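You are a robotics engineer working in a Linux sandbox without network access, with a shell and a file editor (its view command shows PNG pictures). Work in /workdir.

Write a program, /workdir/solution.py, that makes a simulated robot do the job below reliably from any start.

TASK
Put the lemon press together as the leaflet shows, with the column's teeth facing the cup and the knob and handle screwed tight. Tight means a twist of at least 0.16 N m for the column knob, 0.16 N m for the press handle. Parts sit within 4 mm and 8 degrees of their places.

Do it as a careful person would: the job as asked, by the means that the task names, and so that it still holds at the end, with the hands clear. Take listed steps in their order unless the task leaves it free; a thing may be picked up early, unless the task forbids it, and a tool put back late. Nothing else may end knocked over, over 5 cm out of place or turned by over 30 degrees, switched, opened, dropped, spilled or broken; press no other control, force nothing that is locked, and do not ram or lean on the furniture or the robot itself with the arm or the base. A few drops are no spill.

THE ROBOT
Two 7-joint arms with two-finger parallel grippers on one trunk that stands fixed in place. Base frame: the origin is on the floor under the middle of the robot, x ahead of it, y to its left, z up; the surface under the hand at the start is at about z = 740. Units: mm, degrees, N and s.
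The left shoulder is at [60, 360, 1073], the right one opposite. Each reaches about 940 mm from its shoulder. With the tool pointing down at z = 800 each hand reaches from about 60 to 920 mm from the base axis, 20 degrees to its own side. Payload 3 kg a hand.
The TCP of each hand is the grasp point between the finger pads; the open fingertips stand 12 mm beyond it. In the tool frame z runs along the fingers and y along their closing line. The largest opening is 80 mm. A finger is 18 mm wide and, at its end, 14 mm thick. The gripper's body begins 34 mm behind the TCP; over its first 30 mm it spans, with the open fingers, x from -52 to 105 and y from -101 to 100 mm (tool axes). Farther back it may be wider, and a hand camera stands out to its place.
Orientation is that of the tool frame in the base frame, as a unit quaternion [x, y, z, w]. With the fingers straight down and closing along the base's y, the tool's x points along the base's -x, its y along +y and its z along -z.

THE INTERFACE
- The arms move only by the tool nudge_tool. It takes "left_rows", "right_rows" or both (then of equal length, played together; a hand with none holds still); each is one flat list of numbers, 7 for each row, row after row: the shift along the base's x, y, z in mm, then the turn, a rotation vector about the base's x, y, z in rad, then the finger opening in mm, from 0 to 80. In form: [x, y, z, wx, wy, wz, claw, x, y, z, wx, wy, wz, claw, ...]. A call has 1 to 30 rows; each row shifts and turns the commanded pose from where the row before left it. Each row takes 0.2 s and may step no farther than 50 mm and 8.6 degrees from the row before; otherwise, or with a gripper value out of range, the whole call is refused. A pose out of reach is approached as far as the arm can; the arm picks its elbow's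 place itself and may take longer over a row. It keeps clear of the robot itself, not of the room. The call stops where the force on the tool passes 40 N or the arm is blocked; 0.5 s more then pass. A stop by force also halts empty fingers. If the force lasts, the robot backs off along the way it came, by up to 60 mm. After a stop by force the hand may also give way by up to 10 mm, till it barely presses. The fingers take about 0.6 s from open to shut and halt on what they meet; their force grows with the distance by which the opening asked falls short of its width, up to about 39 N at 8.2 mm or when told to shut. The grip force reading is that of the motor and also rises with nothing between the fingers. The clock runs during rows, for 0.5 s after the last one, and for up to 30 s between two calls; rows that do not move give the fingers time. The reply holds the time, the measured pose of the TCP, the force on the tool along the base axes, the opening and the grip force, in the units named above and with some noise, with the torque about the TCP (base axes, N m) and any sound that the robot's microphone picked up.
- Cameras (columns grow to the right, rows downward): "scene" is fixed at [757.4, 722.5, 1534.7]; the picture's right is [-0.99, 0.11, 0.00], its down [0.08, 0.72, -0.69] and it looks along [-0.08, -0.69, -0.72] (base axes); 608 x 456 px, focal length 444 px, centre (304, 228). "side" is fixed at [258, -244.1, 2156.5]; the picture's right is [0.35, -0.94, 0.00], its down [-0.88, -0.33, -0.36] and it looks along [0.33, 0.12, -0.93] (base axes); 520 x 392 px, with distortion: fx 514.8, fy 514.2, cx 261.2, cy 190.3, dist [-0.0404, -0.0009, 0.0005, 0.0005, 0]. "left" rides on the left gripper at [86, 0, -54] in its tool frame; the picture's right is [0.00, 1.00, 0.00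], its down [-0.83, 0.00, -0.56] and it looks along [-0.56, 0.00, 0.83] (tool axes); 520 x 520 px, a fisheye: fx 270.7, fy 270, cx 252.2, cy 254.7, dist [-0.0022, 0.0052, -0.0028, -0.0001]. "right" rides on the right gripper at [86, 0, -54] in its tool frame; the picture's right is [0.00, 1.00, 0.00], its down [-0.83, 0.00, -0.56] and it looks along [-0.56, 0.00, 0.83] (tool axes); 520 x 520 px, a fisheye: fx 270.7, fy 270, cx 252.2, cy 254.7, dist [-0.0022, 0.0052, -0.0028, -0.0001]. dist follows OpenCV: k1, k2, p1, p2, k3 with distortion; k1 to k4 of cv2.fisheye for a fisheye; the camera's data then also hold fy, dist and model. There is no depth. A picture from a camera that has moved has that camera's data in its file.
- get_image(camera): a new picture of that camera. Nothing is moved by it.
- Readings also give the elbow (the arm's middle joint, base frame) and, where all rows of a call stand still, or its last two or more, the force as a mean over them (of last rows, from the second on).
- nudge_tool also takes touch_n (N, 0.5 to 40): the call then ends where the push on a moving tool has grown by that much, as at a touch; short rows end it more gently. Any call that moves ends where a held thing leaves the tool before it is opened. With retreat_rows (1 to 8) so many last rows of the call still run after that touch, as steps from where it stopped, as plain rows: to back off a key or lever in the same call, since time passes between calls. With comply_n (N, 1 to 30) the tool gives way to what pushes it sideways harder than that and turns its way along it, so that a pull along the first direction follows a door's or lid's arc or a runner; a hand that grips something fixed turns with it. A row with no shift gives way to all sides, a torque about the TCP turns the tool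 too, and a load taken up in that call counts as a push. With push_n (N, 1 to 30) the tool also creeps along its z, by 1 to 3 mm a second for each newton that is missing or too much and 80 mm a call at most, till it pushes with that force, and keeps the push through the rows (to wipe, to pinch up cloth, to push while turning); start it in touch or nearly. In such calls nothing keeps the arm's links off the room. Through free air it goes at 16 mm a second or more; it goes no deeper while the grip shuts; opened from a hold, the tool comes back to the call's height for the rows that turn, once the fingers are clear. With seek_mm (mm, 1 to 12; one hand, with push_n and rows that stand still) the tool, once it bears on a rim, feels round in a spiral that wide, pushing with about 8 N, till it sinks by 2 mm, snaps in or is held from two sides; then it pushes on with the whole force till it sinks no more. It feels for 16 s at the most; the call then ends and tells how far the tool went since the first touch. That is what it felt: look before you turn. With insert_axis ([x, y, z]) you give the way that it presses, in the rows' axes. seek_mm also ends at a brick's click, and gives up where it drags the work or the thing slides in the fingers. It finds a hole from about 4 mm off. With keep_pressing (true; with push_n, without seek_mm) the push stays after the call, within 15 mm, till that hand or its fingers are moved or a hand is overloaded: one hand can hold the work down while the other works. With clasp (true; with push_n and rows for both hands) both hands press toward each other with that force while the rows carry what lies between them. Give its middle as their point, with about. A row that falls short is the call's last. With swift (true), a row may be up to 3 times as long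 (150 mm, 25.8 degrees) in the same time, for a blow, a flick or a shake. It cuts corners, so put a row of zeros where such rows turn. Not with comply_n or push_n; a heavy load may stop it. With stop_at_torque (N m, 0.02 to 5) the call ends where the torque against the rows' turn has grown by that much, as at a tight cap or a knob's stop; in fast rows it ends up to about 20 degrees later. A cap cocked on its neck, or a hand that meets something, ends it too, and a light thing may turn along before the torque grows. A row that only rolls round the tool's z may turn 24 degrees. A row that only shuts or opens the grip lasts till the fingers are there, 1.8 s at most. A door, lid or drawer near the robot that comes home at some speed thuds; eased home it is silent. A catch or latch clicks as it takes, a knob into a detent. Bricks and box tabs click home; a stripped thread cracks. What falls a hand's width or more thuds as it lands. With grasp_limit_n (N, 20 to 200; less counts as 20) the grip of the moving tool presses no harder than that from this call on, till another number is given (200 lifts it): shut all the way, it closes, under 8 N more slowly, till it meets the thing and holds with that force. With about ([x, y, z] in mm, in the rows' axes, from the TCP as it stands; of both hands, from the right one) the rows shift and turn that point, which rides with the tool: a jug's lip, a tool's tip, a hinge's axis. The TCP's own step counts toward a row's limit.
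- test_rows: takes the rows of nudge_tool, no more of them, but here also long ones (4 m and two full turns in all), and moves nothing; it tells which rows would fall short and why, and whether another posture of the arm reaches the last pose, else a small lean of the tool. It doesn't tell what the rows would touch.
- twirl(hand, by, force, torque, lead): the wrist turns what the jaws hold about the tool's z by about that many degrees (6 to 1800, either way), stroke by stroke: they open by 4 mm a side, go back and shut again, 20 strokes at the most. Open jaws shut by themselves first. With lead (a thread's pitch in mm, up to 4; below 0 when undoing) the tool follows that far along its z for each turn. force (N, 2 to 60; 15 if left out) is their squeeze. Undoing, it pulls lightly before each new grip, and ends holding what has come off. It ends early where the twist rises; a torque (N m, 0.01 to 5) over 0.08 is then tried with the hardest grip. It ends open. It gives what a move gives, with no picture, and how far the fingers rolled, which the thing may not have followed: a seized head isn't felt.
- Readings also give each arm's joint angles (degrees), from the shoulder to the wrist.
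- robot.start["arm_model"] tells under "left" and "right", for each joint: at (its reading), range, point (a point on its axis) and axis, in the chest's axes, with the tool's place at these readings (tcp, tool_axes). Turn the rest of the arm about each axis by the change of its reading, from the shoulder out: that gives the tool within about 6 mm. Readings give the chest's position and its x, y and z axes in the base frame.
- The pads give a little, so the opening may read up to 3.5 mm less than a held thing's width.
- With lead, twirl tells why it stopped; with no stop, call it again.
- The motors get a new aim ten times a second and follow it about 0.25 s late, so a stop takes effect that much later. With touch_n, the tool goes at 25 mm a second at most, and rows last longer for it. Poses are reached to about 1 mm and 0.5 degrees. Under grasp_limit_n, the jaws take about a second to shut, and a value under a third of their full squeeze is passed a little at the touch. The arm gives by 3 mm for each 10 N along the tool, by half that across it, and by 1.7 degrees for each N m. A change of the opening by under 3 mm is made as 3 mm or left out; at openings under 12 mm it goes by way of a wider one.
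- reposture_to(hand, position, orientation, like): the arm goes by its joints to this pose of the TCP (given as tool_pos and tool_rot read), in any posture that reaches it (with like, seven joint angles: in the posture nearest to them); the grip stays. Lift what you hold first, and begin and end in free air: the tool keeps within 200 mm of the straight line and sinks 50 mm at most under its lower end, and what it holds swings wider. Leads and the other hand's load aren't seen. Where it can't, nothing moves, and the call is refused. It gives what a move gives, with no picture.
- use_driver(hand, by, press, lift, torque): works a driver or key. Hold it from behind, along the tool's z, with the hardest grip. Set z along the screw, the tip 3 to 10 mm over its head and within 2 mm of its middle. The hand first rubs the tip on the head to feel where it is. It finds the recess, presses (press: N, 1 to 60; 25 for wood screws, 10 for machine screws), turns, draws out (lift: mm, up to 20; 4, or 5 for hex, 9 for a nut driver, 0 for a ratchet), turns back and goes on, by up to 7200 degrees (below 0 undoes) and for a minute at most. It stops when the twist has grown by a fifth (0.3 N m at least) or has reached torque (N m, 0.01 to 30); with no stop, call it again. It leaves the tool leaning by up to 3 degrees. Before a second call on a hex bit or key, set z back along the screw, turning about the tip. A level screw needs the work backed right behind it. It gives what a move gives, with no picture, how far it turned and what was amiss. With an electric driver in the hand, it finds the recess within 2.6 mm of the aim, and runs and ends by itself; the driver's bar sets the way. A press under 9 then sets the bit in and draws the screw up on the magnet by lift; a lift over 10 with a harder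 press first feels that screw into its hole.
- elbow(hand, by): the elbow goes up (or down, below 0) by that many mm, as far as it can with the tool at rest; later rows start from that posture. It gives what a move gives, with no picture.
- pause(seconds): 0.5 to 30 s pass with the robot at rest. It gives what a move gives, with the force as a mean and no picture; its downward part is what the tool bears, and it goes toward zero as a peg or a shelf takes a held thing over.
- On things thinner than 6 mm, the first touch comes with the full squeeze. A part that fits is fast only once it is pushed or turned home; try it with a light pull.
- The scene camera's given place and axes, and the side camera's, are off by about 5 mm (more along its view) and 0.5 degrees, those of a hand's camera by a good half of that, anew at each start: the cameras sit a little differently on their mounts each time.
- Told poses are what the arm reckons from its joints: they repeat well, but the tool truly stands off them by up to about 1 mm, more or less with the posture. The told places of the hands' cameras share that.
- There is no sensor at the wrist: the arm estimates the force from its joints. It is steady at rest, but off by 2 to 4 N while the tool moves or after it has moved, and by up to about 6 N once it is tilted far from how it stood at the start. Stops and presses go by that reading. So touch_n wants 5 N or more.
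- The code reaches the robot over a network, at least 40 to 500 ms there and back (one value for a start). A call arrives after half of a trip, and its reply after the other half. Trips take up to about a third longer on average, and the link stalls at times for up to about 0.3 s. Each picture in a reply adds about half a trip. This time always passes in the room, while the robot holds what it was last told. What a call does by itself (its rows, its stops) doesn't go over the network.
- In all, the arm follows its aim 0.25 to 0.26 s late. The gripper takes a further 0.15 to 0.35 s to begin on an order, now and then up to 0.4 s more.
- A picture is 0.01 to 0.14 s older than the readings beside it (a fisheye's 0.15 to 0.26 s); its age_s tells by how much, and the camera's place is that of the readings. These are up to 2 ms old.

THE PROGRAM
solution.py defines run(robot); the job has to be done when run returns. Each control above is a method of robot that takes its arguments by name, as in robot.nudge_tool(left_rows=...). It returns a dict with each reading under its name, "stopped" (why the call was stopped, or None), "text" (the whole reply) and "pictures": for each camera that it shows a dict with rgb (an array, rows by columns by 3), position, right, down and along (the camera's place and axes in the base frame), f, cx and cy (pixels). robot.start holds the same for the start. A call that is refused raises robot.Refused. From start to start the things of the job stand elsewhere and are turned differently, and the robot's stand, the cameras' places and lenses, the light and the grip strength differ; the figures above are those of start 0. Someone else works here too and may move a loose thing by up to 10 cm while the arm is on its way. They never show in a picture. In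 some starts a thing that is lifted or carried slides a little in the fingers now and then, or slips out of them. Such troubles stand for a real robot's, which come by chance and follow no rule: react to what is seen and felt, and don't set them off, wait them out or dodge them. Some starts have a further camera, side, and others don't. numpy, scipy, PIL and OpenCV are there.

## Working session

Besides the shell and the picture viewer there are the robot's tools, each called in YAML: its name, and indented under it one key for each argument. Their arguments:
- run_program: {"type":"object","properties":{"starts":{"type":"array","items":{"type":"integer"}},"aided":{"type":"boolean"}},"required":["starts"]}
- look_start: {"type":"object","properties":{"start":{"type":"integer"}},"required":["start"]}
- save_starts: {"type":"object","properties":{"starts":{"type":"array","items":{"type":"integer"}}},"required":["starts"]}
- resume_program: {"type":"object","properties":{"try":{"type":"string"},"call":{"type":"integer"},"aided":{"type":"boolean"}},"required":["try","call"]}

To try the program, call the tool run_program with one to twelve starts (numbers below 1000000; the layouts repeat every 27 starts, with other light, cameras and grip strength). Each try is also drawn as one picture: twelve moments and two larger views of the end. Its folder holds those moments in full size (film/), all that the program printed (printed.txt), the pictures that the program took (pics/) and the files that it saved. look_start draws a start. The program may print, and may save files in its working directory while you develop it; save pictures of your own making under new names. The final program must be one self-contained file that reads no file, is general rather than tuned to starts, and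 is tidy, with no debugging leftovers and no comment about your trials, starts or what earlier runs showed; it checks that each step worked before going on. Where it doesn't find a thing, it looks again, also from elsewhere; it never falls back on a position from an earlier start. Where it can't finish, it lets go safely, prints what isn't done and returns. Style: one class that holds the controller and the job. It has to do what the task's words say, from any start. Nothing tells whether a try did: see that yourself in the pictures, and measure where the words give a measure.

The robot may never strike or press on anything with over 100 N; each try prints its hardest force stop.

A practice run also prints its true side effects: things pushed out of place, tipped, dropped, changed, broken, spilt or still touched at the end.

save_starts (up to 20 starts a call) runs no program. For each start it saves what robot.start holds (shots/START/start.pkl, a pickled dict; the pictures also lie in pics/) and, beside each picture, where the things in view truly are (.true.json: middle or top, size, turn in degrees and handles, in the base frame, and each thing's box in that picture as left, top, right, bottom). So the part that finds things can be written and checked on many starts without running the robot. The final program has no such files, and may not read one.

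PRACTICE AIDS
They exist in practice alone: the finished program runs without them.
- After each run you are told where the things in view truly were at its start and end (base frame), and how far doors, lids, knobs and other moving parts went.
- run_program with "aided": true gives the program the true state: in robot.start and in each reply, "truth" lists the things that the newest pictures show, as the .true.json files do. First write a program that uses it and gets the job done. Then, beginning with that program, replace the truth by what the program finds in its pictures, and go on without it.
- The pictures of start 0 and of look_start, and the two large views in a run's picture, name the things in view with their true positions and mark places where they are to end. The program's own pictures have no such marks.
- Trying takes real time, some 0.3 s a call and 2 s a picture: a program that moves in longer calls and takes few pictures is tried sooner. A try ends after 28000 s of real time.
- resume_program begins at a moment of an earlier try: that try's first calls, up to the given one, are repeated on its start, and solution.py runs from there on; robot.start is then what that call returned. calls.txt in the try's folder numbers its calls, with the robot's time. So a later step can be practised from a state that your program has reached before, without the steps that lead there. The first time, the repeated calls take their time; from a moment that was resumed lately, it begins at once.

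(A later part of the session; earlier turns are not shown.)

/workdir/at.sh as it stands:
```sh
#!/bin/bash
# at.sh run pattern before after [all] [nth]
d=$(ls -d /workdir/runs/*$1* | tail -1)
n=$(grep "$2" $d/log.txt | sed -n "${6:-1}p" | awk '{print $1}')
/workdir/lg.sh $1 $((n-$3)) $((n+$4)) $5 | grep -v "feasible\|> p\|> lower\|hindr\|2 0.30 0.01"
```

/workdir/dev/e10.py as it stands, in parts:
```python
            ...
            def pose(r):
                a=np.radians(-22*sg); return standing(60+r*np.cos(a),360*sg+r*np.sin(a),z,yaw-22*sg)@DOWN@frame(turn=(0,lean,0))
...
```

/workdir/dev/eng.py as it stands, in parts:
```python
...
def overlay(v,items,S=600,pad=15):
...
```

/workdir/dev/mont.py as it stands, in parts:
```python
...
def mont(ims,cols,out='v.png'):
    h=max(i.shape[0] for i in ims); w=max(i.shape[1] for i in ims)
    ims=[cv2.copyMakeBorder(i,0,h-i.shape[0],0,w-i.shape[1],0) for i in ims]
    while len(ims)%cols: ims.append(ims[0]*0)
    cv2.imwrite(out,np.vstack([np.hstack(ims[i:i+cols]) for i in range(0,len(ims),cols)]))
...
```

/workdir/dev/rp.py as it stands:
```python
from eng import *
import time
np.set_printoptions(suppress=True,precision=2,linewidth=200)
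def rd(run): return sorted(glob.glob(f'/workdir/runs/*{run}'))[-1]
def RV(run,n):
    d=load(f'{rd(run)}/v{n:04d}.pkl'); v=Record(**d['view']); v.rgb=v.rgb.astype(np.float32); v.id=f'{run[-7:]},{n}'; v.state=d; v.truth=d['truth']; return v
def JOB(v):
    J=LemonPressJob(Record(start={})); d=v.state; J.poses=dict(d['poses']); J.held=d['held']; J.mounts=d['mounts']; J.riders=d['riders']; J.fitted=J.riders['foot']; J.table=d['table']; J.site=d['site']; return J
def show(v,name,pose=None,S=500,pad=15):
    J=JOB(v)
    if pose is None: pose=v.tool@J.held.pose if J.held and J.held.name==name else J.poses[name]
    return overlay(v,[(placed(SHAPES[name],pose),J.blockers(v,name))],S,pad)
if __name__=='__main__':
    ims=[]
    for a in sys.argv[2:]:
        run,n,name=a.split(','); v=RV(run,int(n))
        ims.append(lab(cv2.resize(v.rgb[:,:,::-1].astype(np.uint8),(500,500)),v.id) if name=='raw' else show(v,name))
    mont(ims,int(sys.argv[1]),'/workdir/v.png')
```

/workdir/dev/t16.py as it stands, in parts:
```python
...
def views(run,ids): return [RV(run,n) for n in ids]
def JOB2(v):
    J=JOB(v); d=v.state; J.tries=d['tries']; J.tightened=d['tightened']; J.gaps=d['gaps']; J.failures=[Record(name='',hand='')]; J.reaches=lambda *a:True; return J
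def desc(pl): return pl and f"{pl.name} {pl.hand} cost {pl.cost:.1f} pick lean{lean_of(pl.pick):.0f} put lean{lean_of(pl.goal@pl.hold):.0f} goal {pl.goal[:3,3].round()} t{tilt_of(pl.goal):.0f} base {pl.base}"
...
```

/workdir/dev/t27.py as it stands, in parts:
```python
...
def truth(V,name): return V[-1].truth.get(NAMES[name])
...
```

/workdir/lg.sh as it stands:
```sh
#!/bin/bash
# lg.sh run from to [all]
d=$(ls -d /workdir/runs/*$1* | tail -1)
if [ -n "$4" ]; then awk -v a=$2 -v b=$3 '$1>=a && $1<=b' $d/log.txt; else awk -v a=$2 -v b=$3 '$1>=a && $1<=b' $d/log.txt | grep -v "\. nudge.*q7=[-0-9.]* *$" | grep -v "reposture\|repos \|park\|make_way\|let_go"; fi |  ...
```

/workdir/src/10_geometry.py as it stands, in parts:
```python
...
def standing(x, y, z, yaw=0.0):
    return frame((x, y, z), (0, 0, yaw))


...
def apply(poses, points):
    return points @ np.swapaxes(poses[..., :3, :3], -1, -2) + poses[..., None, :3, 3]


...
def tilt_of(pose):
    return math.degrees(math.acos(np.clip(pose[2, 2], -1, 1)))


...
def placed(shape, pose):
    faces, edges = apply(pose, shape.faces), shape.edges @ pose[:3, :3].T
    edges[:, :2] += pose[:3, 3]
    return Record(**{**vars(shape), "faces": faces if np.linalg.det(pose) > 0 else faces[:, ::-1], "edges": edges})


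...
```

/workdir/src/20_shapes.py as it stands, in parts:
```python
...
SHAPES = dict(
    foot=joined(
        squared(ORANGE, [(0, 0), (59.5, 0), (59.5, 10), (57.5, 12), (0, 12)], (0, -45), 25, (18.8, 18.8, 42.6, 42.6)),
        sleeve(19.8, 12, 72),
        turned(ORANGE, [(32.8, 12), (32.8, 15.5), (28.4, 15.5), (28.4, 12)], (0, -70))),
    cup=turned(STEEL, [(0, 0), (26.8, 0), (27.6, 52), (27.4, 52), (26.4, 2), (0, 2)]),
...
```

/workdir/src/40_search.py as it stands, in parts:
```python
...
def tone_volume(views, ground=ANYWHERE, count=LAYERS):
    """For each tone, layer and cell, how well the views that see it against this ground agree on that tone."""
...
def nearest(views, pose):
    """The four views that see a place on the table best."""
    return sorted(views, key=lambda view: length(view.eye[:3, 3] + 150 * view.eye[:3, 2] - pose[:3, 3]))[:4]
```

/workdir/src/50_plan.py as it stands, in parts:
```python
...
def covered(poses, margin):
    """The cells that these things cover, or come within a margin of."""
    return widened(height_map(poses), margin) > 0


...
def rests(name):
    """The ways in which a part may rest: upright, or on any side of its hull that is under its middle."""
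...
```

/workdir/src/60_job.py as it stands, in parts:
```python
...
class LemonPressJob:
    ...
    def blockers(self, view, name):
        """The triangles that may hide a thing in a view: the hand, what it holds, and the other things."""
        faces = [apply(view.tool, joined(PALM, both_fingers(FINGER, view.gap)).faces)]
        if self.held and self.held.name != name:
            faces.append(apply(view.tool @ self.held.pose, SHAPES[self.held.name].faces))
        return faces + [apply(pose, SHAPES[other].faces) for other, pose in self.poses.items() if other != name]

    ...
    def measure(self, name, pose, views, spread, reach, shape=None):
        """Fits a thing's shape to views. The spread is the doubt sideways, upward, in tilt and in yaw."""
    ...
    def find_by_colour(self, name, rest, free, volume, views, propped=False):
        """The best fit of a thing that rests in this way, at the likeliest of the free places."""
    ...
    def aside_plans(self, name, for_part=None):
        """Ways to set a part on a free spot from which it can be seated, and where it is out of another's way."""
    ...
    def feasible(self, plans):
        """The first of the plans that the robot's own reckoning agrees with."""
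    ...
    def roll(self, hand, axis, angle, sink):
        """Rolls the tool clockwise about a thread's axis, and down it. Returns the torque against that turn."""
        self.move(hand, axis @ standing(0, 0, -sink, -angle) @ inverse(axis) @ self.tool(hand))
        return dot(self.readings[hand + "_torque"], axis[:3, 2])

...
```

run_program:
  starts: [1,5,9,13]
  aided: true

```text
start 1: the program ran to its end; ended at 769 s after 303 calls; force stops 1, the hardest at 40 N; side effects: press funnel on the floor; picture: runs/042_start1/film.png
truly, at the start (base frame, mm): press foot middle [770.0, 86.0, 776.0], turned -86.0 degrees; juice cup middle [716.0, 432.0, 766.0], turned 133.0 degrees; toothed column middle [840.0, 392.0, 847.0], turned -3.0 degrees; ring arm middle [659.0, 297.0, 753.0], turned -132.0 degrees; juice funnel middle [666.0, -376.0, 764.0], turned 150.0 degrees; strainer cone middle [720.0, -202.0, 758.0], turned -55.0 degrees; return spring middle [788.0, 228.0, 758.0], turned 22.0 degrees; press head middle [675.0, -59.0, 763.0], turned 72.0 degrees; column knob middle [568.0, -217.0, 750.0], turned -101.0 degrees; press handle middle [836.0, 317.0, 833.0], turned -93.0 degrees; drying block middle [838.0, 357.0, 764.0], turned -93.0 degrees
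truly, at the end (base frame, mm): press foot middle [770.0, 86.0, 776.0], turned -86.0 degrees; juice cup middle [716.0, 432.0, 766.0], turned 133.0 degrees; toothed column middle [840.0, 392.0, 847.0], turned -3.0 degrees; ring arm middle [659.0, 297.0, 753.0], turned -132.0 degrees; juice funnel middle [497.0, -318.0, 24.0], turned -179.0 degrees; strainer cone middle [720.0, -202.0, 758.0], turned -55.0 degrees; return spring middle [788.0, 228.0, 758.0], turned 22.0 degrees; press head middle [675.0, -59.0, 763.0], turned 72.0 degrees; column knob middle [568.0, -217.0, 750.0], turned -101.0 degrees; press handle middle [836.0, 317.0, 833.0], turned -93.0 degrees
the right hand was held up on its way
the strainer stands otherwise than was thought
the head stands otherwise than was thought
the arm stands otherwise than was thought
the strainer stands otherwise than was thought
the head stands otherwise than was thought
the arm stands otherwise than was thought
the strainer stands otherwise than was thought
the head stands otherwise than was thought
the arm stands otherwise than was thought
Stopped: drill over. Not fitted: cup, column, arm, funnel, strainer, spring, head, knob, handle.
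calls 303 wall 1341s STOP@38:the force on the tool pass | !!@64 | !!@90 | !!@116 | !!@142 | !!@168 | !!@194 | !!@220 | !!@246 | !!@272

start 5: the program ran to its end; ended at 463 s after 249 calls; force stops 0; side effects: press cone was dropped, not set down; press cradle was dropped, not set down; press funnel was dropped, not set down; picture: runs/042_start5/film.png
truly, at the start (base frame, mm): press foot middle [715.0, -33.0, 776.0], turned -93.0 degrees; juice cup middle [716.0, 322.0, 766.0], turned 99.0 degrees; toothed column middle [882.0, 268.0, 847.0], turned 5.0 degrees; ring arm middle [673.0, 141.0, 753.0], turned -19.0 degrees; juice funnel middle [646.0, -416.0, 764.0], turned 24.0 degrees; strainer cone middle [808.0, -194.0, 758.0], turned 78.0 degrees; return spring middle [642.0, 315.0, 758.0], turned -139.0 degrees; press head middle [681.0, -275.0, 763.0], turned 99.0 degrees; column knob middle [828.0, -305.0, 750.0], turned -112.0 degrees; press handle middle [889.0, 193.0, 833.0], turned -85.0 degrees; drying block middle [886.0, 233.0, 764.0], turned -85.0 degrees
truly, at the end (base frame, mm): press foot middle [715.0, -33.0, 776.0], turned -93.0 degrees; juice cup middle [716.0, 322.0, 766.0], turned 99.0 degrees; toothed column middle [882.0, 268.0, 847.0], turned 5.0 degrees; ring arm middle [690.0, 176.0, 753.0], turned -45.0 degrees; juice funnel middle [738.0, -233.0, 764.0], turned -46.0 degrees; strainer cone middle [627.0, -259.0, 758.0], turned 180.0 degrees; return spring middle [642.0, 315.0, 758.0], turned -139.0 degrees; press head middle [680.0, -372.0, 763.0], turned -45.0 degrees; column knob middle [828.0, -305.0, 750.0], turned -112.0 degrees; press handle middle [889.0, 193.0, 833.0], turned -85.0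 degrees
funnel h60 -> t0 z0 off23 @39; strainer h63 -> t0 z0 off9 @60; head h59 -> t0 z0 off58 @79; arm h59 -> t0 z0 off60 @99; funnel h167 -> t0 z0 off10 @118; strainer h103 -> t0 z0 off1 @138; head h76 -> t0 z0 off35 @156; arm h111 -> t0 z0 off43 @175; funnel h82 -> t0 z0 off11 @193; strainer h151 -> t0 z0 off16 @210; head h70 -> t0 z0 off55 @230; arm h154 -> t0 z0 off47 @247; Stopped: drill over. Not fitted: cup, column, arm, funnel, strainer, spring, head, knob, handle.
calls 249 wall 468s

start 9: the program ran to its end; ended at 555 s after 238 calls; force stops 0; side effects: none; picture: runs/042_start9/film.png
truly, at the start (base frame, mm): press foot middle [866.0, 55.0, 776.0], turned 108.0 degrees; juice cup middle [635.0, -15.0, 766.0], turned -6.0 degrees; toothed column middle [805.0, 267.0, 847.0], turned -6.0 degrees; ring arm middle [645.0, 204.0, 753.0], turned 74.0 degrees; juice funnel middle [802.0, -331.0, 764.0], turned -146.0 degrees; strainer cone middle [759.0, -133.0, 758.0], turned 69.0 degrees; return spring middle [661.0, 338.0, 758.0], turned 136.0 degrees; press head middle [629.0, -351.0, 763.0], turned -22.0 degrees; column knob middle [653.0, -112.0, 750.0], turned 107.0 degrees; press handle middle [797.0, 193.0, 833.0], turned -96.0 degrees; drying block middle [801.0, 232.0, 764.0], turned -96.0 degrees
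truly, at the end (base frame, mm): press foot middle [866.0, 55.0, 776.0], turned 108.0 degrees; juice cup middle [635.0, -15.0, 766.0], turned -6.0 degrees; toothed column middle [805.0, 267.0, 847.0], turned -6.0 degrees; ring arm middle [774.0, 427.0, 753.0], turned 89.0 degrees; juice funnel middle [708.0, -194.0, 762.0], turned 120.0 degrees; strainer cone middle [728.0, -355.0, 758.0], turned 59.0 degrees; return spring middle [661.0, 338.0, 758.0], turned 136.0 degrees; press head middle [753.0, -80.0, 763.0], turned 74.0 degrees; column knob middle [653.0, -112.0, 750.0], turned 107.0 degrees; press handle middle [797.0, 193.0, 833.0], turned -96.0 degrees
funnel h61 -> t48 z-43 off31 @40; strainer h60 -> t0 z0 off14 @79; head h66 -> t0 z0 off44 @97; arm h60 -> t0 z0 off53 @116; strainer h85 -> t0 z0 off9 @135; the head is not where it was
arm h165 -> t0 z0 off59 @180; strainer h98 -> t0 z0 off5 @200; head h89 -> t0 z0 off48 @217; arm h155 -> t0 z0 off44 @236; Stopped: drill over. Not fitted: cup, column, arm, funnel, strainer, spring, head, knob, handle.
calls 238 wall 854s !!@140

start 13: the program ran to its end; ended at 713 s after 311 calls; force stops 0; side effects: press cone on the floor; picture: runs/042_start13/film.png
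truly, at the start (base frame, mm): press foot middle [704.0, 13.0, 776.0], turned 98.0 degrees; juice cup middle [915.0, 216.0, 766.0], turned 153.0 degrees; toothed column middle [789.0, 272.0, 847.0], turned -8.0 degrees; ring arm middle [649.0, 204.0, 753.0], turned -18.0 degrees; juice funnel middle [657.0, -393.0, 764.0], turned -101.0 degrees; strainer cone middle [783.0, -132.0, 758.0], turned 9.0 degrees; return spring middle [731.0, 373.0, 758.0], turned -38.0 degrees; press head middle [657.0, -215.0, 763.0], turned 176.0 degrees; column knob middle [793.0, -287.0, 750.0], turned -90.0 degrees; press handle middle [778.0, 198.0, 833.0], turned -98.0 degrees; drying block middle [784.0, 237.0, 764.0], turned -98.0 degrees
truly, at the end (base frame, mm): press foot middle [704.0, 13.0, 776.0], turned 98.0 degrees; juice cup middle [915.0, 216.0, 766.0], turned 153.0 degrees; toothed column middle [788.0, 273.0, 847.0], turned -13.0 degrees; ring arm middle [624.0, 214.0, 753.0], turned -37.0 degrees; juice funnel middle [579.0, -285.0, 761.0], turned 137.0 degrees; strainer cone middle [148.0, -380.0, 17.0], turned -134.0 degrees; return spring middle [731.0, 373.0, 758.0], turned -38.0 degrees; press head middle [661.0, -227.0, 763.0], turned -124.0 degrees; column knob middle [793.0, -287.0, 750.0], turned -90.0 degrees; press handle middle [778.0, 198.0, 833.0], turned -98.0 degrees
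funnel h60 -> t0 z0 off23 @37; strainer h60 -> t0 z0 off12 @57; head h62 -> t0 z0 off41 @76; arm h221 -> t0 z0 off44 @97; funnel h68 -> t37 z-37 off83 @116; strainer h103 -> t0 z0 off22 @155; the head slipped out of the fingers
arm h89 -> t0 z0 off67 @210; the right hand was held up on its way
the head stands otherwise than was thought
the arm stands otherwise than was thought
Stopped: drill over. Not fitted: cup, column, arm, funnel, strainer, spring, head, knob, handle.
calls 311 wall 1026s !!@254 | !!@280
```

```bash
cd /workdir && W=220 ./lg.sh 042_start1 33 40 all | grep -v "  fit\| fit m" | cut -c1-200; echo; ./at.sh 042_start13 "strainer slipped" 0 0 >/dev/null; W=200 ./lg.sh 042_start13 222 232 all | grep -v "  fit\| fit m" | cut -c1-200; grep "search funnel" runs/042_start9/log.txt runs/042_start13/log.txt | sed 's/.*= None//' ; grep -B6 "head is not where" runs/042_start9/log.txt | cut -c1-200
```

```text
 33 85.2 . nudge r (769.0,-388.9,846.6 y134.7 t0.7) g13.6/38 F[-1.2, -0.3, -0.5] T[-0.09, -0.07, 0.06] q7=-134.2 
 34 86.9 . nudge r (831.1,-351.3,845.6 y135.0 t0.4) g13.6/38 F[0.2, 0.6, -2.4] T[-0.17, -0.06, 0.06] q7=-131.7 
 35 88.9 . nudge r (721.7,-415.4,846.6 y135.0 t0.3) g25.5/0 F[0.3, 0.0, -0.9] T[0.06, 0.13, 0.01] q7=-136.9 
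 36 91.5 . pause l (419.9,400.0,1090.1 y0.1 t0.1) g80.0/0 F[1.0, 0.7, 0.9] T[-0.11, 0.06, -0.1] q7=-6.0 {'seconds': 2} 
 37 91.5 !! the funnel slipped (drill)
 37 91.5 > park right
 38 93.6 . nudge r (721.5,-415.3,1030.4 y135.0 t0.2) g25.5/0 F[-1.2, -0.3, -2.0] T[0.02, -0.04, -0.08] q7=-137.9 
 39 97.7 . repos r (420.1,-340.1,1090.0 y0.1 t0.3) g25.5/0 F[0.7, 0.4, -1.1] T[-0.09, 0.01, -0.01] q7=2.2 {'position': [420.0, -340.0, 1090.0], 'like': [2.3, -9.0, 4.1, 126.7, 0.7, 62.3, 6.1], 'orient
 39 97.7 < park = None 
 40 97.7 feasible [<strainer right cost 10.0 goal(780.0,-125.0,740.0 y0.0 t0.0) hold(0.0,-0.0,24.0 y135.0 t0.0)> = <strainer right cost 10.0 goal(780.0,-125.0,740.0 y0.0 t0.0) hold(0.0,-0.0,24.0 y135.
 40 97.7 > grasp <strainer right cost 10.0 goal(780.0,-125.0,740.0 y0.0 t0.0) hold(0.0,-0.0,24.0 y135.0 t0.0)>

 222 489.2 . nudge r (760.2,-142.9,764.9 y14.9 t0.4) g57.7/0 F[0.0, -0.8, -1.0] T[0.02, 0.16, 0.11] q7=5.4 
 223 490.9 . nudge r (759.5,-142.8,765.2 y14.9 t0.4) g35.7/38 F[-0.1, -0.1, -1.4] T[-0.15, 0.16, 0.05] q7=5.4 
 223 490.9 < grasp = None 
 223 490.9 > lift <strainer right cost 8.4 goal(780.0,-150.0,740.0 y0.0 t0.0) hold(0.0,0.0,24.0 y15.0 t0.0)>
 224 492.5 . nudge r (759.3,-142.9,786.6 y14.9 t0.4) g35.7/38 F[-0.7, -0.9, -3.7] T[0.08, 0.07, -0.03] q7=5.4 
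 225 492.5 locate_held [v225] = None inhand [-0.1 -0.1 23.6] world(759.5,-142.8,763.0 y-0.0 t0.5) ERR(0.7,0.3,0.7 y-1) truetilt 0 z762.0
 225 492.5 < lift = None 
 226 494.2 . nudge r (759.5,-143.2,822.8 y14.9 t0.4) g35.7/38 F[0.1, -0.4, -1.9] T[-0.03, 0.02, 0.09] q7=5.2 
 227 496.4 . nudge r (780.4,-150.2,922.9 y15.1 t0.6) g35.7/38 F[-0.2, -0.8, -2.3] T[0.05, 0.06, -0.04] q7=3.7 
 228 498.1 . nudge r (835.2,-133.7,922.5 y15.1 t0.7) g35.7/38 F[0.2, -0.9, -3.0] T[0.06, 0.06, 0.01] q7=1.9 
 228 498.1 > park right
 229 499.1 . nudge r (832.8,-134.5,946.0 y15.1 t0.7) g35.7/38 F[1.4, -0.6, -1.4] T[0.1, 0.21, -0.06] q7=1.9 
 230 503.4 . repos r (420.3,-339.9,1089.6 y-0.1 t0.1) g35.7/38 F[1.4, 0.3, -1.8] T[0.04, 0.23, 0.07] q7=2.7 {'position': [420.0, -340.0, 1090.0], 'like': [2.3, -9.0, 4.1, 126.7, 0.7, 62.3, 6.1], 'orie
 230 503.4 < park = None 
 230 503.4 > survey 
 230 503.4 > park right
 230 503.4 < park = None 
 231 506.2 . nudge l (560.0,289.5,1040.1 y0.1 t0.3) g80.0/0 F[-1.7, 1.4, 1.4] T[-0.18, -0.23, 0.07] q7=7.2 
 (810.3,-325.1,739.9 y-145.7 t0.0) ERR(-1.0,-0.6,-0.1 y0) truetilt 0 z740.0 cpu9
 (702.3,-219.9,750.1 y108.0 t48.1) ERR(-1.5,-1.5,42.5 y-12) truetilt 48 z697.0 cpu130
 (658.8,-382.2,739.5 y-100.6 t0.0) ERR(-0.2,-0.4,-0.5 y0) truetilt 0 z740.0 cpu10
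 (590.6,-306.1,747.4 y118.1 t35.8) ERR(2.3,0.4,37.2 y-19) truetilt 37 z703.0 cpu132
 138  326.4 feasible [<head right cost 11.0 goal(705.0,-75.0,740.0 y90.0 t0.0) hold(0.0,-36.0,37.0 y-90.0 t0.0)> <head right cost 11.4 goal(655.0,100.0,740.0 y180.0 t0.0) hold(0.0,-36.0,37.0 y-90.0 t0
 138  326.4 > grasp <head right cost 11.0 goal(705.0,-75.0,740.0 y90.0 t0.0) hold(0.0,-36.0,37.0 y-90.0 t0.0)>
 139  332.6   . nudge r (738.2,-93.4,831.5 y2.1 t0.3) g39.6/0 F[-0.1, -0.6, -0.2] T[-0.01, 0.02, 0.15] E[-267, 1219] Q[16, 48, 6, 80, -5, 50] q7=22.4   
 140  332.6   > watch v140
 140  332.6       fit m0.65 s0.35 d[ 1.6 -1.8 -0.2] r[ 0.   0.  -0.6]
 140  332.6       fit m0.18 s0.72 d[-0.8 -3.6  0. ] r[ 0.  -0.  -0.2]
 140  332.6     !! the head is not where it was
```

```bash
cd /workdir && awk '$1>=33 && $1<=40' runs/042_start1/log.txt | grep -v "fit m" | sed 's/  */ /g; s/ E\[[^]]*\] Q\[[^]]*\]//' | cut -c1-200; cd dev;  export OMP_NUM_THREADS=1; python3 t27.py 042_start9:funnel 042_start13:funnel 040_start58:funnel 2>&1 | tail -8
```

```text
 33 88.3 locate_held [v33] = None inhand [-53.8 0.2 45.8] world(675.5,-381.4,761.3 y149.5 t0.1) ERR(-0.4,0.2,0.3 y-0) truetilt 0 z761.0
 33 88.3 < lift = None 
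 34 90.3 . nudge r (628.6,-354.5,844.5 y-30.5 t0.3) g13.5/44 F[-1.0, 0.1, 0.4] T[0.0, -0.1, -0.08] q7=30.0 
 35 93.6 . nudge r (668.1,-389.3,845.6 y45.0 t0.2) g13.5/44 F[-0.3, 0.7, 0.2] T[-0.11, 0.08, -0.05] q7=-42.3 
 36 94.7 . nudge r (667.6,-388.9,861.2 y45.0 t0.1) g13.5/44 F[-0.8, 0.7, -0.7] T[-0.2, -0.04, -0.07] q7=-42.6 
 37 96.5 . nudge r (659.5,-447.6,917.2 y44.2 t1.8) g13.5/44 F[9.8, 26.9, -7.6] T[-1.46, 0.23, -0.95] q7=-47.2 
 37 96.5 > park right
 38 97.6 . nudge r (658.6,-448.3,921.1 y43.3 t1.5) g13.5/44 F[-0.1, 2.2, -2.7] T[0.0, -0.12, -0.24] q7=-46.8 STOP stopped in row 2 (right hand): the force on the tool passed its limit at 40 N (the rea
 39 99.4 . pause r (658.5,-447.4,922.3 y43.7 t1.2) g13.5/44 F[-1.5, 0.8, -0.8] T[-0.23, -0.1, -0.03] q7=-47.4 {'seconds': 1} 
 40 101.9 . repos r (419.5,-339.7,1090.6 y0.1 t0.3) g13.5/44 F[-0.7, -0.3, 1.0] T[0.07, 0.0, -0.1] q7=4.0 {'position': [420.0, -340.0, 1090.0], 'like': [13.8, -14.0, 8.2, 135.1, 2.3, 58.7, 20.5], 'ori
 40 101.9 < park = None 
 40 101.9 > survey 
 40 101.9 > park right
 40 101.9 < park = None 
Still running in the background as job /tmp/bash_jobs.1000/981c022e4505 (pid 11387).
```

```bash
cat /tmp/bash_jobs.1000/981c022e4505/stdout | tail -5; pkill -f t27.py; grep -c "funnel slipped" /workdir/runs/042_start9/log.txt /workdir/runs/042_start13/log.txt
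```

```text
 40 101.9 . repos r (419.5,-339.7,1090.6 y0.1 t0.3) g13.5/44 F[-0.7, -0.3, 1.0] T[0.07, 0.0, -0.1] q7=4.0 {'position': [420.0, -340.0, 1090.0], 'like': [13.8, -14.0, 8.2, 135.1, 2.3, 58.7, 20.5], 'ori
 40 101.9 < park = None 
 40 101.9 > survey 
 40 101.9 > park right
 40 101.9 < park = None 
/workdir/runs/042_start9/log.txt:1
/workdir/runs/042_start13/log.txt:2
```

```bash
cd /workdir/dev; export OMP_NUM_THREADS=1; cat > t42.py <<'E'
from t16 import *
import re,pickle
ims=[]; S=[]
for run in ('042_start9','042_start13','040_start58'):
    L=open(rd(run)+'/log.txt').read()
    m=list(re.finditer(r'^ *(\d+) .*search funnel \[arr arr\] \[(.*?)\] = None \(',L,re.M))[-1]
    V=views(run,[int(x[1:]) for x in m.group(2).split()]); n=int(m.group(1))
    nxt=[i for i in range(n+1,n+40) if os.path.exists(f'{rd(run)}/v{i:04d}.pkl')]
    J=JOB2(V[-1]); J.poses.pop('funnel',None); t0=time.time()
    vol=tone_volume(V),tone_volume(V,J.table); free=(J.table|np.roll(J.table,-8,0))&~covered(J.poses,4)
    R=[J.find_by_colour('funnel',r,free,vol[0],V) for r in rests('funnel')]
    print(run,[(round(tilt_of(r)),round(x.match,2)) for r,x in zip(rests('funnel'),R)],f'{time.time()-t0:.0f}s')
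    b=max(R,key=lambda r:r.match); near=nearest(V,b.pose)
    Q=[J.measure('funnel',b.pose@standing(0,0,0,y),near,(2,1,3,6),8) for y in range(0,360,12)]
    print([round(q.match,2) for q in Q]); q=max(Q,key=lambda r:r.match); p=q.pose
    print(q.match,tilt_of(p),'tab dir z',p[2,0].round(2),'closing z',p[2,1].round(2),'tab h',apply(p,np.array([[54,0,43.]]))[0,2]-740,V[-1].truth[NAMES['funnel']])
    J.poses['funnel']=p; S.append((run,[int(x[1:]) for x in m.group(2).split()],p))
    print(desc(J.feasible(J.aside_plans('funnel'))))
    ims+=[overlay(v,[(placed(SHAPES['funnel'],p),J.blockers(v,'funnel'))],300,20) for v in near]
mont(ims,4,'/workdir/v.png'); pickle.dump(S,open('fun42.pkl','wb'))
E
timeout 500 python3 t42.py
```

```text
042_start9 [(0, np.float64(0.36)), (180, np.float64(0.39)), (47, np.float64(0.65)), (47, np.float64(0.62)), (38, np.float64(0.39)), (47, np.float64(0.6)), (47, np.float64(0.37)), (47, np.float64(0.34)), (47, np.float64(0.39)), (47, np.float64(0.44))] 38s
[np.float64(0.65), np.float64(0.63), np.float64(0.61), np.float64(0.59), np.float64(0.6), np.float64(0.61), np.float64(0.6), np.float64(0.6), np.float64(0.6), np.float64(0.6), np.float64(0.6), np.float64(0.6), np.float64(0.59), np.float64(0.59), np.float64(0.6), np.float64(0.6), np.float64(0.59), np.float64(0.6), np.float64(0.61), np.float64(0.6), np.float64(0.61), np.float64(0.62), np.float64(0.63), np.float64(0.64), np.float64(0.64), np.float64(0.64), np.float64(0.64), np.float64(0.64), np.float64(0.63), np.float64(0.62)]
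0.651751537650209 48.16153185155413 tab dir z -0.5 closing z 0.55 tab h 11.769516832571867 {'name': 'juice funnel', 'centre': [708.0, -194.0, 762.0], 'size': [105.0, 82.0, 48.0], 'yaw': 120.0, 'tilt': 48, 'foot_top_z': [697.0, 826.0]}
None
042_start13 [(0, np.float64(0.45)), (180, np.float64(0.39)), (47, np.float64(0.69)), (47, np.float64(0.41)), (38, np.float64(0.69)), (47, np.float64(0.68)), (47, np.float64(0.43)), (47, np.float64(0.53)), (47, np.float64(0.4)), (47, np.float64(0.31))] 40s
[np.float64(0.69), np.float64(0.72), np.float64(0.69), np.float64(0.69), np.float64(0.69), np.float64(0.69), np.float64(0.69), np.float64(0.68), np.float64(0.68), np.float64(0.68), np.float64(0.68), np.float64(0.68), np.float64(0.67), np.float64(0.67), np.float64(0.66), np.float64(0.66), np.float64(0.66), np.float64(0.66), np.float64(0.66), np.float64(0.67), np.float64(0.67), np.float64(0.68), np.float64(0.67), np.float64(0.67), np.float64(0.67), np.float64(0.68), np.float64(0.68), np.float64(0.68), np.float64(0.68), np.float64(0.69)]
0.7196498532720508 35.81933629308558 tab dir z -0.53 closing z 0.24 tab h 13.376840452769784 {'name': 'juice funnel', 'centre': [579.0, -285.0, 761.0], 'size': [105.0, 82.0, 48.0], 'yaw': 137.0, 'tilt': 37, 'foot_top_z': [703.0, 819.0]}
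funnel right cost 14.1 pick lean25 put lean12 goal [ 630. -350.  740.] t0 base None
040_start58 [(0, np.float64(0.42)), (180, np.float64(0.44)), (47, np.float64(0.71)), (47, np.float64(0.71)), (38, np.float64(0.71)), (47, np.float64(0.7)), (47, np.float64(0.39)), (47, np.float64(0.41)), (47, np.float64(0.39)), (47, np.float64(0.4))] 61s
[np.float64(0.71), np.float64(0.71), np.float64(0.71), np.float64(0.7), np.float64(0.69), np.float64(0.69), np.float64(0.68), np.float64(0.69), np.float64(0.68), np.float64(0.68), np.float64(0.69), np.float64(0.68), np.float64(0.68), np.float64(0.69), np.float64(0.68), np.float64(0.69), np.float64(0.69), np.float64(0.69), np.float64(0.68), np.float64(0.69), np.float64(0.69), np.float64(0.7), np.float64(0.7), np.float64(0.7), np.float64(0.71), np.float64(0.71), np.float64(0.71), np.float64(0.71), np.float64(0.73), np.float64(0.71)]
0.7321760172461267 44.82916468131308 tab dir z -0.65 closing z 0.27 tab h 4.166905007513151 {'name': 'juice funnel', 'centre': [580.0, -310.0, 759.0], 'size': [105.0, 82.0, 48.0], 'yaw': -158.0, 'tilt': 46, 'foot_top_z': [696.0, 822.0]}
None
```

View /workdir/v.png

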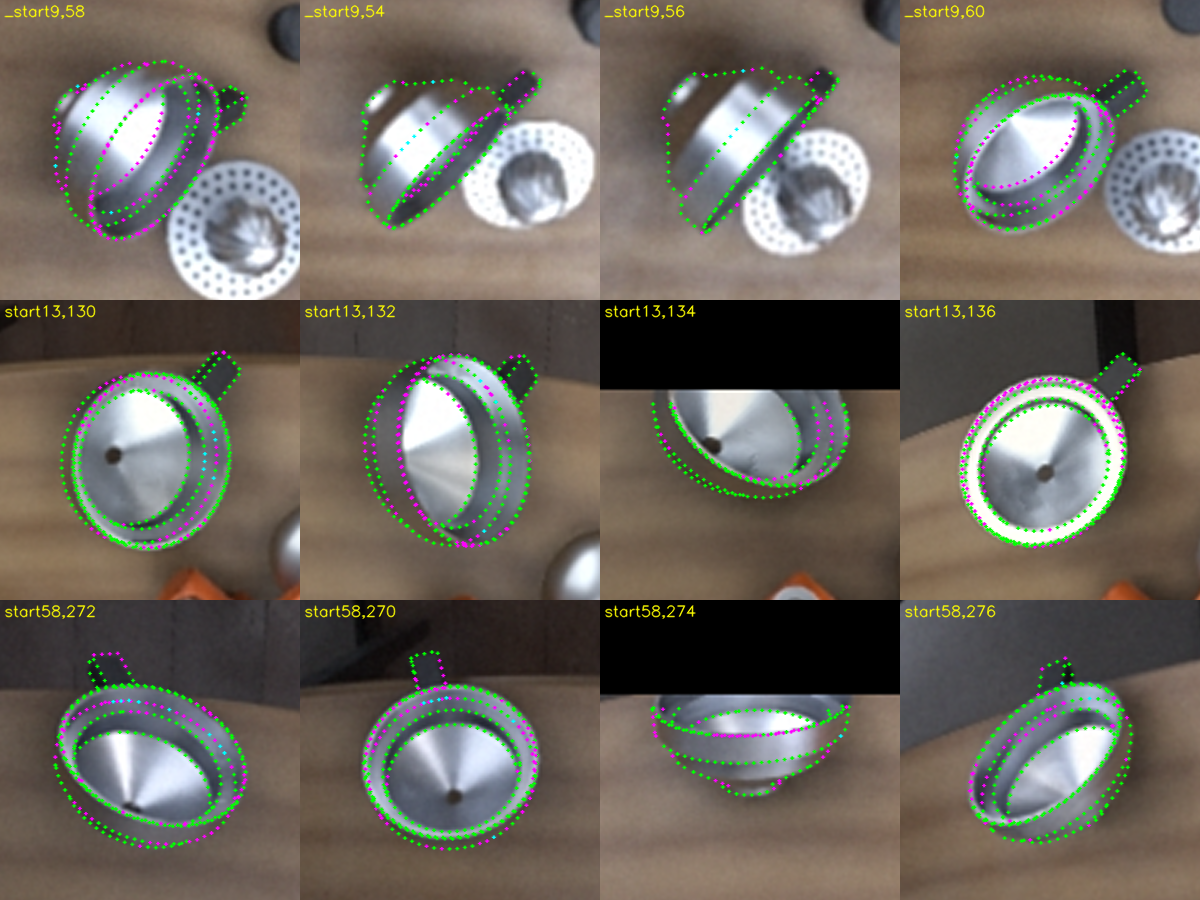

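```bash
cd /workdir; wc -l src/*; cat mk.sh; cat src/40_search.py
```

```text
  145 src/10_geometry.py
   72 src/20_shapes.py
    5 src/25_consts.py
  185 src/30_vision.py
  102 src/40_search.py
  226 src/50_plan.py
  782 src/60_job.py
 1517 total
#!/bin/bash
cd /workdir; cat src/*.py > solution.py
[ "$1" = final ] || cat dev/hook.py >> solution.py
python3 -m py_compile solution.py && wc solution.py

# ---------------------------------------------------------------- searching the table by colour

CELL, LAYER, LAYERS = 4.0, 8.0, 26
GRID = np.stack(np.meshgrid(np.arange(500, 1120, CELL), np.arange(-660, 700, CELL), indexing="ij"), -1)
ANYWHERE = np.ones(GRID.shape[:2], bool)


def grid_at(height):
    return np.dstack([GRID, np.full(GRID.shape[:2], TABLE + height)])


def cells_of(points):
    cells = np.clip(np.rint((points[..., :2] - GRID[0, 0]) / CELL).astype(int), 0, np.array(GRID.shape[:2]) - 1)
    return cells[..., 0], cells[..., 1]


def tone_map(view):
    """How much each pixel looks like each tone, judged against the table's own colour; last, whether it counts."""
    own = np.zeros(view.rgb.shape[:2], np.uint8)
    outline = to_pixels(view, apply(view.tool, cloud(joined(PALM, both_fingers(FINGER, view.gap)), 3)[0]))
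    columns, rows = outline[in_picture(view, outline, 0)].astype(int).T
    own[rows, columns] = 1
    free = 1.0 - cv2.dilate(own, np.ones((13, 13)))
    logs = np.log(cv2.blur(view.rgb, (2, 2)) + 4)
    table = to_pixels(view, grid_at(0)[15:95, 50:-50])
    counts = in_picture(view, table) & (sample(free, table) > 0.5)
    red, green, blue = (logs - np.median(sample(logs, table)[counts], 0)).transpose(2, 0, 1)
    light = (red + green + blue) / 3
    orange, grey = ramp(red - green, 0.12, 0.3), ramp(blue - red, 0.15, 0.4)
    bare = (1 - orange) * (1 - grey) * ramp(light, -0.75, -0.45)
    tones = [orange, grey * ramp(light, 0.0, -0.35), grey * ramp(light, -0.7, -0.1), bare * ramp(light, 0.05, 0.3),
             grey * ramp(light, -0.1, 0.3), bare, np.ones_like(bare)]
    return (np.dstack(tones) * free[..., None]).astype(np.float32)


def tone_volume(views, ground=ANYWHERE, count=LAYERS):
    """For each tone, layer and cell, how well the views that see it against this ground agree on that tone."""
    maps = [tone_map(view) for view in views]
    layers = []
    for height in np.arange(count) * LAYER:
        seen = []
        for view, tones in zip(views, maps):
            pixels, eye = to_pixels(view, grid_at(height)), view.eye[:2, 3]
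            behind = eye + (GRID - eye) / (1 - height / (view.eye[2, 3] - TABLE))
            weight = ramp(length(GRID - eye), 750, 250) * in_picture(view, pixels) * ground[cells_of(behind)]
            seen.append((sample(tones, pixels) * weight[..., None]).astype(np.float32))
        total = sum(seen)
        agreed = total[..., :-1] / (total[..., -1:] + 0.1 + 0.5 * (ground is not ANYWHERE))
        agreed[..., BARE] = np.sqrt(agreed[..., BARE])
        layers.append(agreed)
    return np.ascontiguousarray(np.transpose(layers, (3, 0, 1, 2)))


def table_top(views):
    """The cells of the grid that lie on the table."""
    bare = tone_volume(views, count=1)[BARE, 0] > 0.85
    bare = cv2.erode(bare.astype(np.uint8), np.ones((3, 3)))
    outlines = cv2.findContours(bare, cv2.RETR_EXTERNAL, cv2.CHAIN_APPROX_SIMPLE)[0]
    corners = cv2.boxPoints(cv2.minAreaRect(max(outlines, key=cv2.contourArea)))
    return cv2.fillConvexPoly(bare * 0, np.rint(corners).astype(np.int32), 1) > 0


def top_view(shape):
    """What a shape shows from above: for each tone some points, with bare table round about."""
    points, tones = cloud(shape, 2)
    order = np.argsort(-points[:, 2])
    cells, first = np.unique(np.rint(points[order, :2] / 3).astype(int), axis=0, return_index=True)
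    points, tones = points[order[first]], tones[order[first]]
    corner = cells.min(0) - 6
    covered = np.zeros(np.ptp(cells, axis=0) + 13, np.uint8)
    covered[tuple((cells - corner).T)] = 1
    distance = cv2.distanceTransform(1 - covered, cv2.DIST_L2, 3)
    rim = (np.argwhere((distance > 1.5) & (distance < 3.5)) + corner) * 3.0
    groups = {tone: points[(tones == tone) & (points[:, 2] < (LAYERS - 1) * LAYER)] for tone in set(tones)}
    groups[BARE] = np.c_[rim, np.zeros(len(rim))]
    random = np.random.default_rng(0)
    return {tone: random.permutation(group)[:90] for tone, group in groups.items() if len(group) > 8}


def likely_places(volume, shape, yaws, free, count):
    """The poses on the free part of the table at which the colours suit the shape best."""
    groups = top_view(shape)
    margin = int(max(length(group[:, :2]).max() for group in groups.values()) / CELL) + 2
    padded = {tone: np.pad(volume[tone] * (free | (tone == BARE)), [(0, 0)] + [(margin, margin)] * 2) for tone in groups}
    rows, columns = free.shape
    scores = np.ones((len(yaws), rows, columns), np.float32)
    for score, yaw in zip(scores, yaws):
        for tone, group in groups.items():
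            cells = np.rint(apply(standing(0, 0, 0, yaw), group) / [CELL, CELL, LAYER]).astype(int) + [margin, margin, 0]
            score *= sum(padded[tone][k, i:i + rows, j:j + columns] for i, j, k in cells) / len(cells)
    places = []
    for _ in range(count):
        turn, i, j = np.unravel_index(scores.argmax(), scores.shape)
        places.append(standing(*GRID[i, j], TABLE, yaws[turn]))
        scores[abs(wrapped(yaws - yaws[turn])) < 45, max(i - 5, 0):i + 6, max(j - 5, 0):j + 6] = 0
    return places


def nearest(views, pose):
    """The four views that see a place on the table best."""
    return sorted(views, key=lambda view: length(view.eye[:3, 3] + 150 * view.eye[:3, 2] - pose[:3, 3]))[:4]
```

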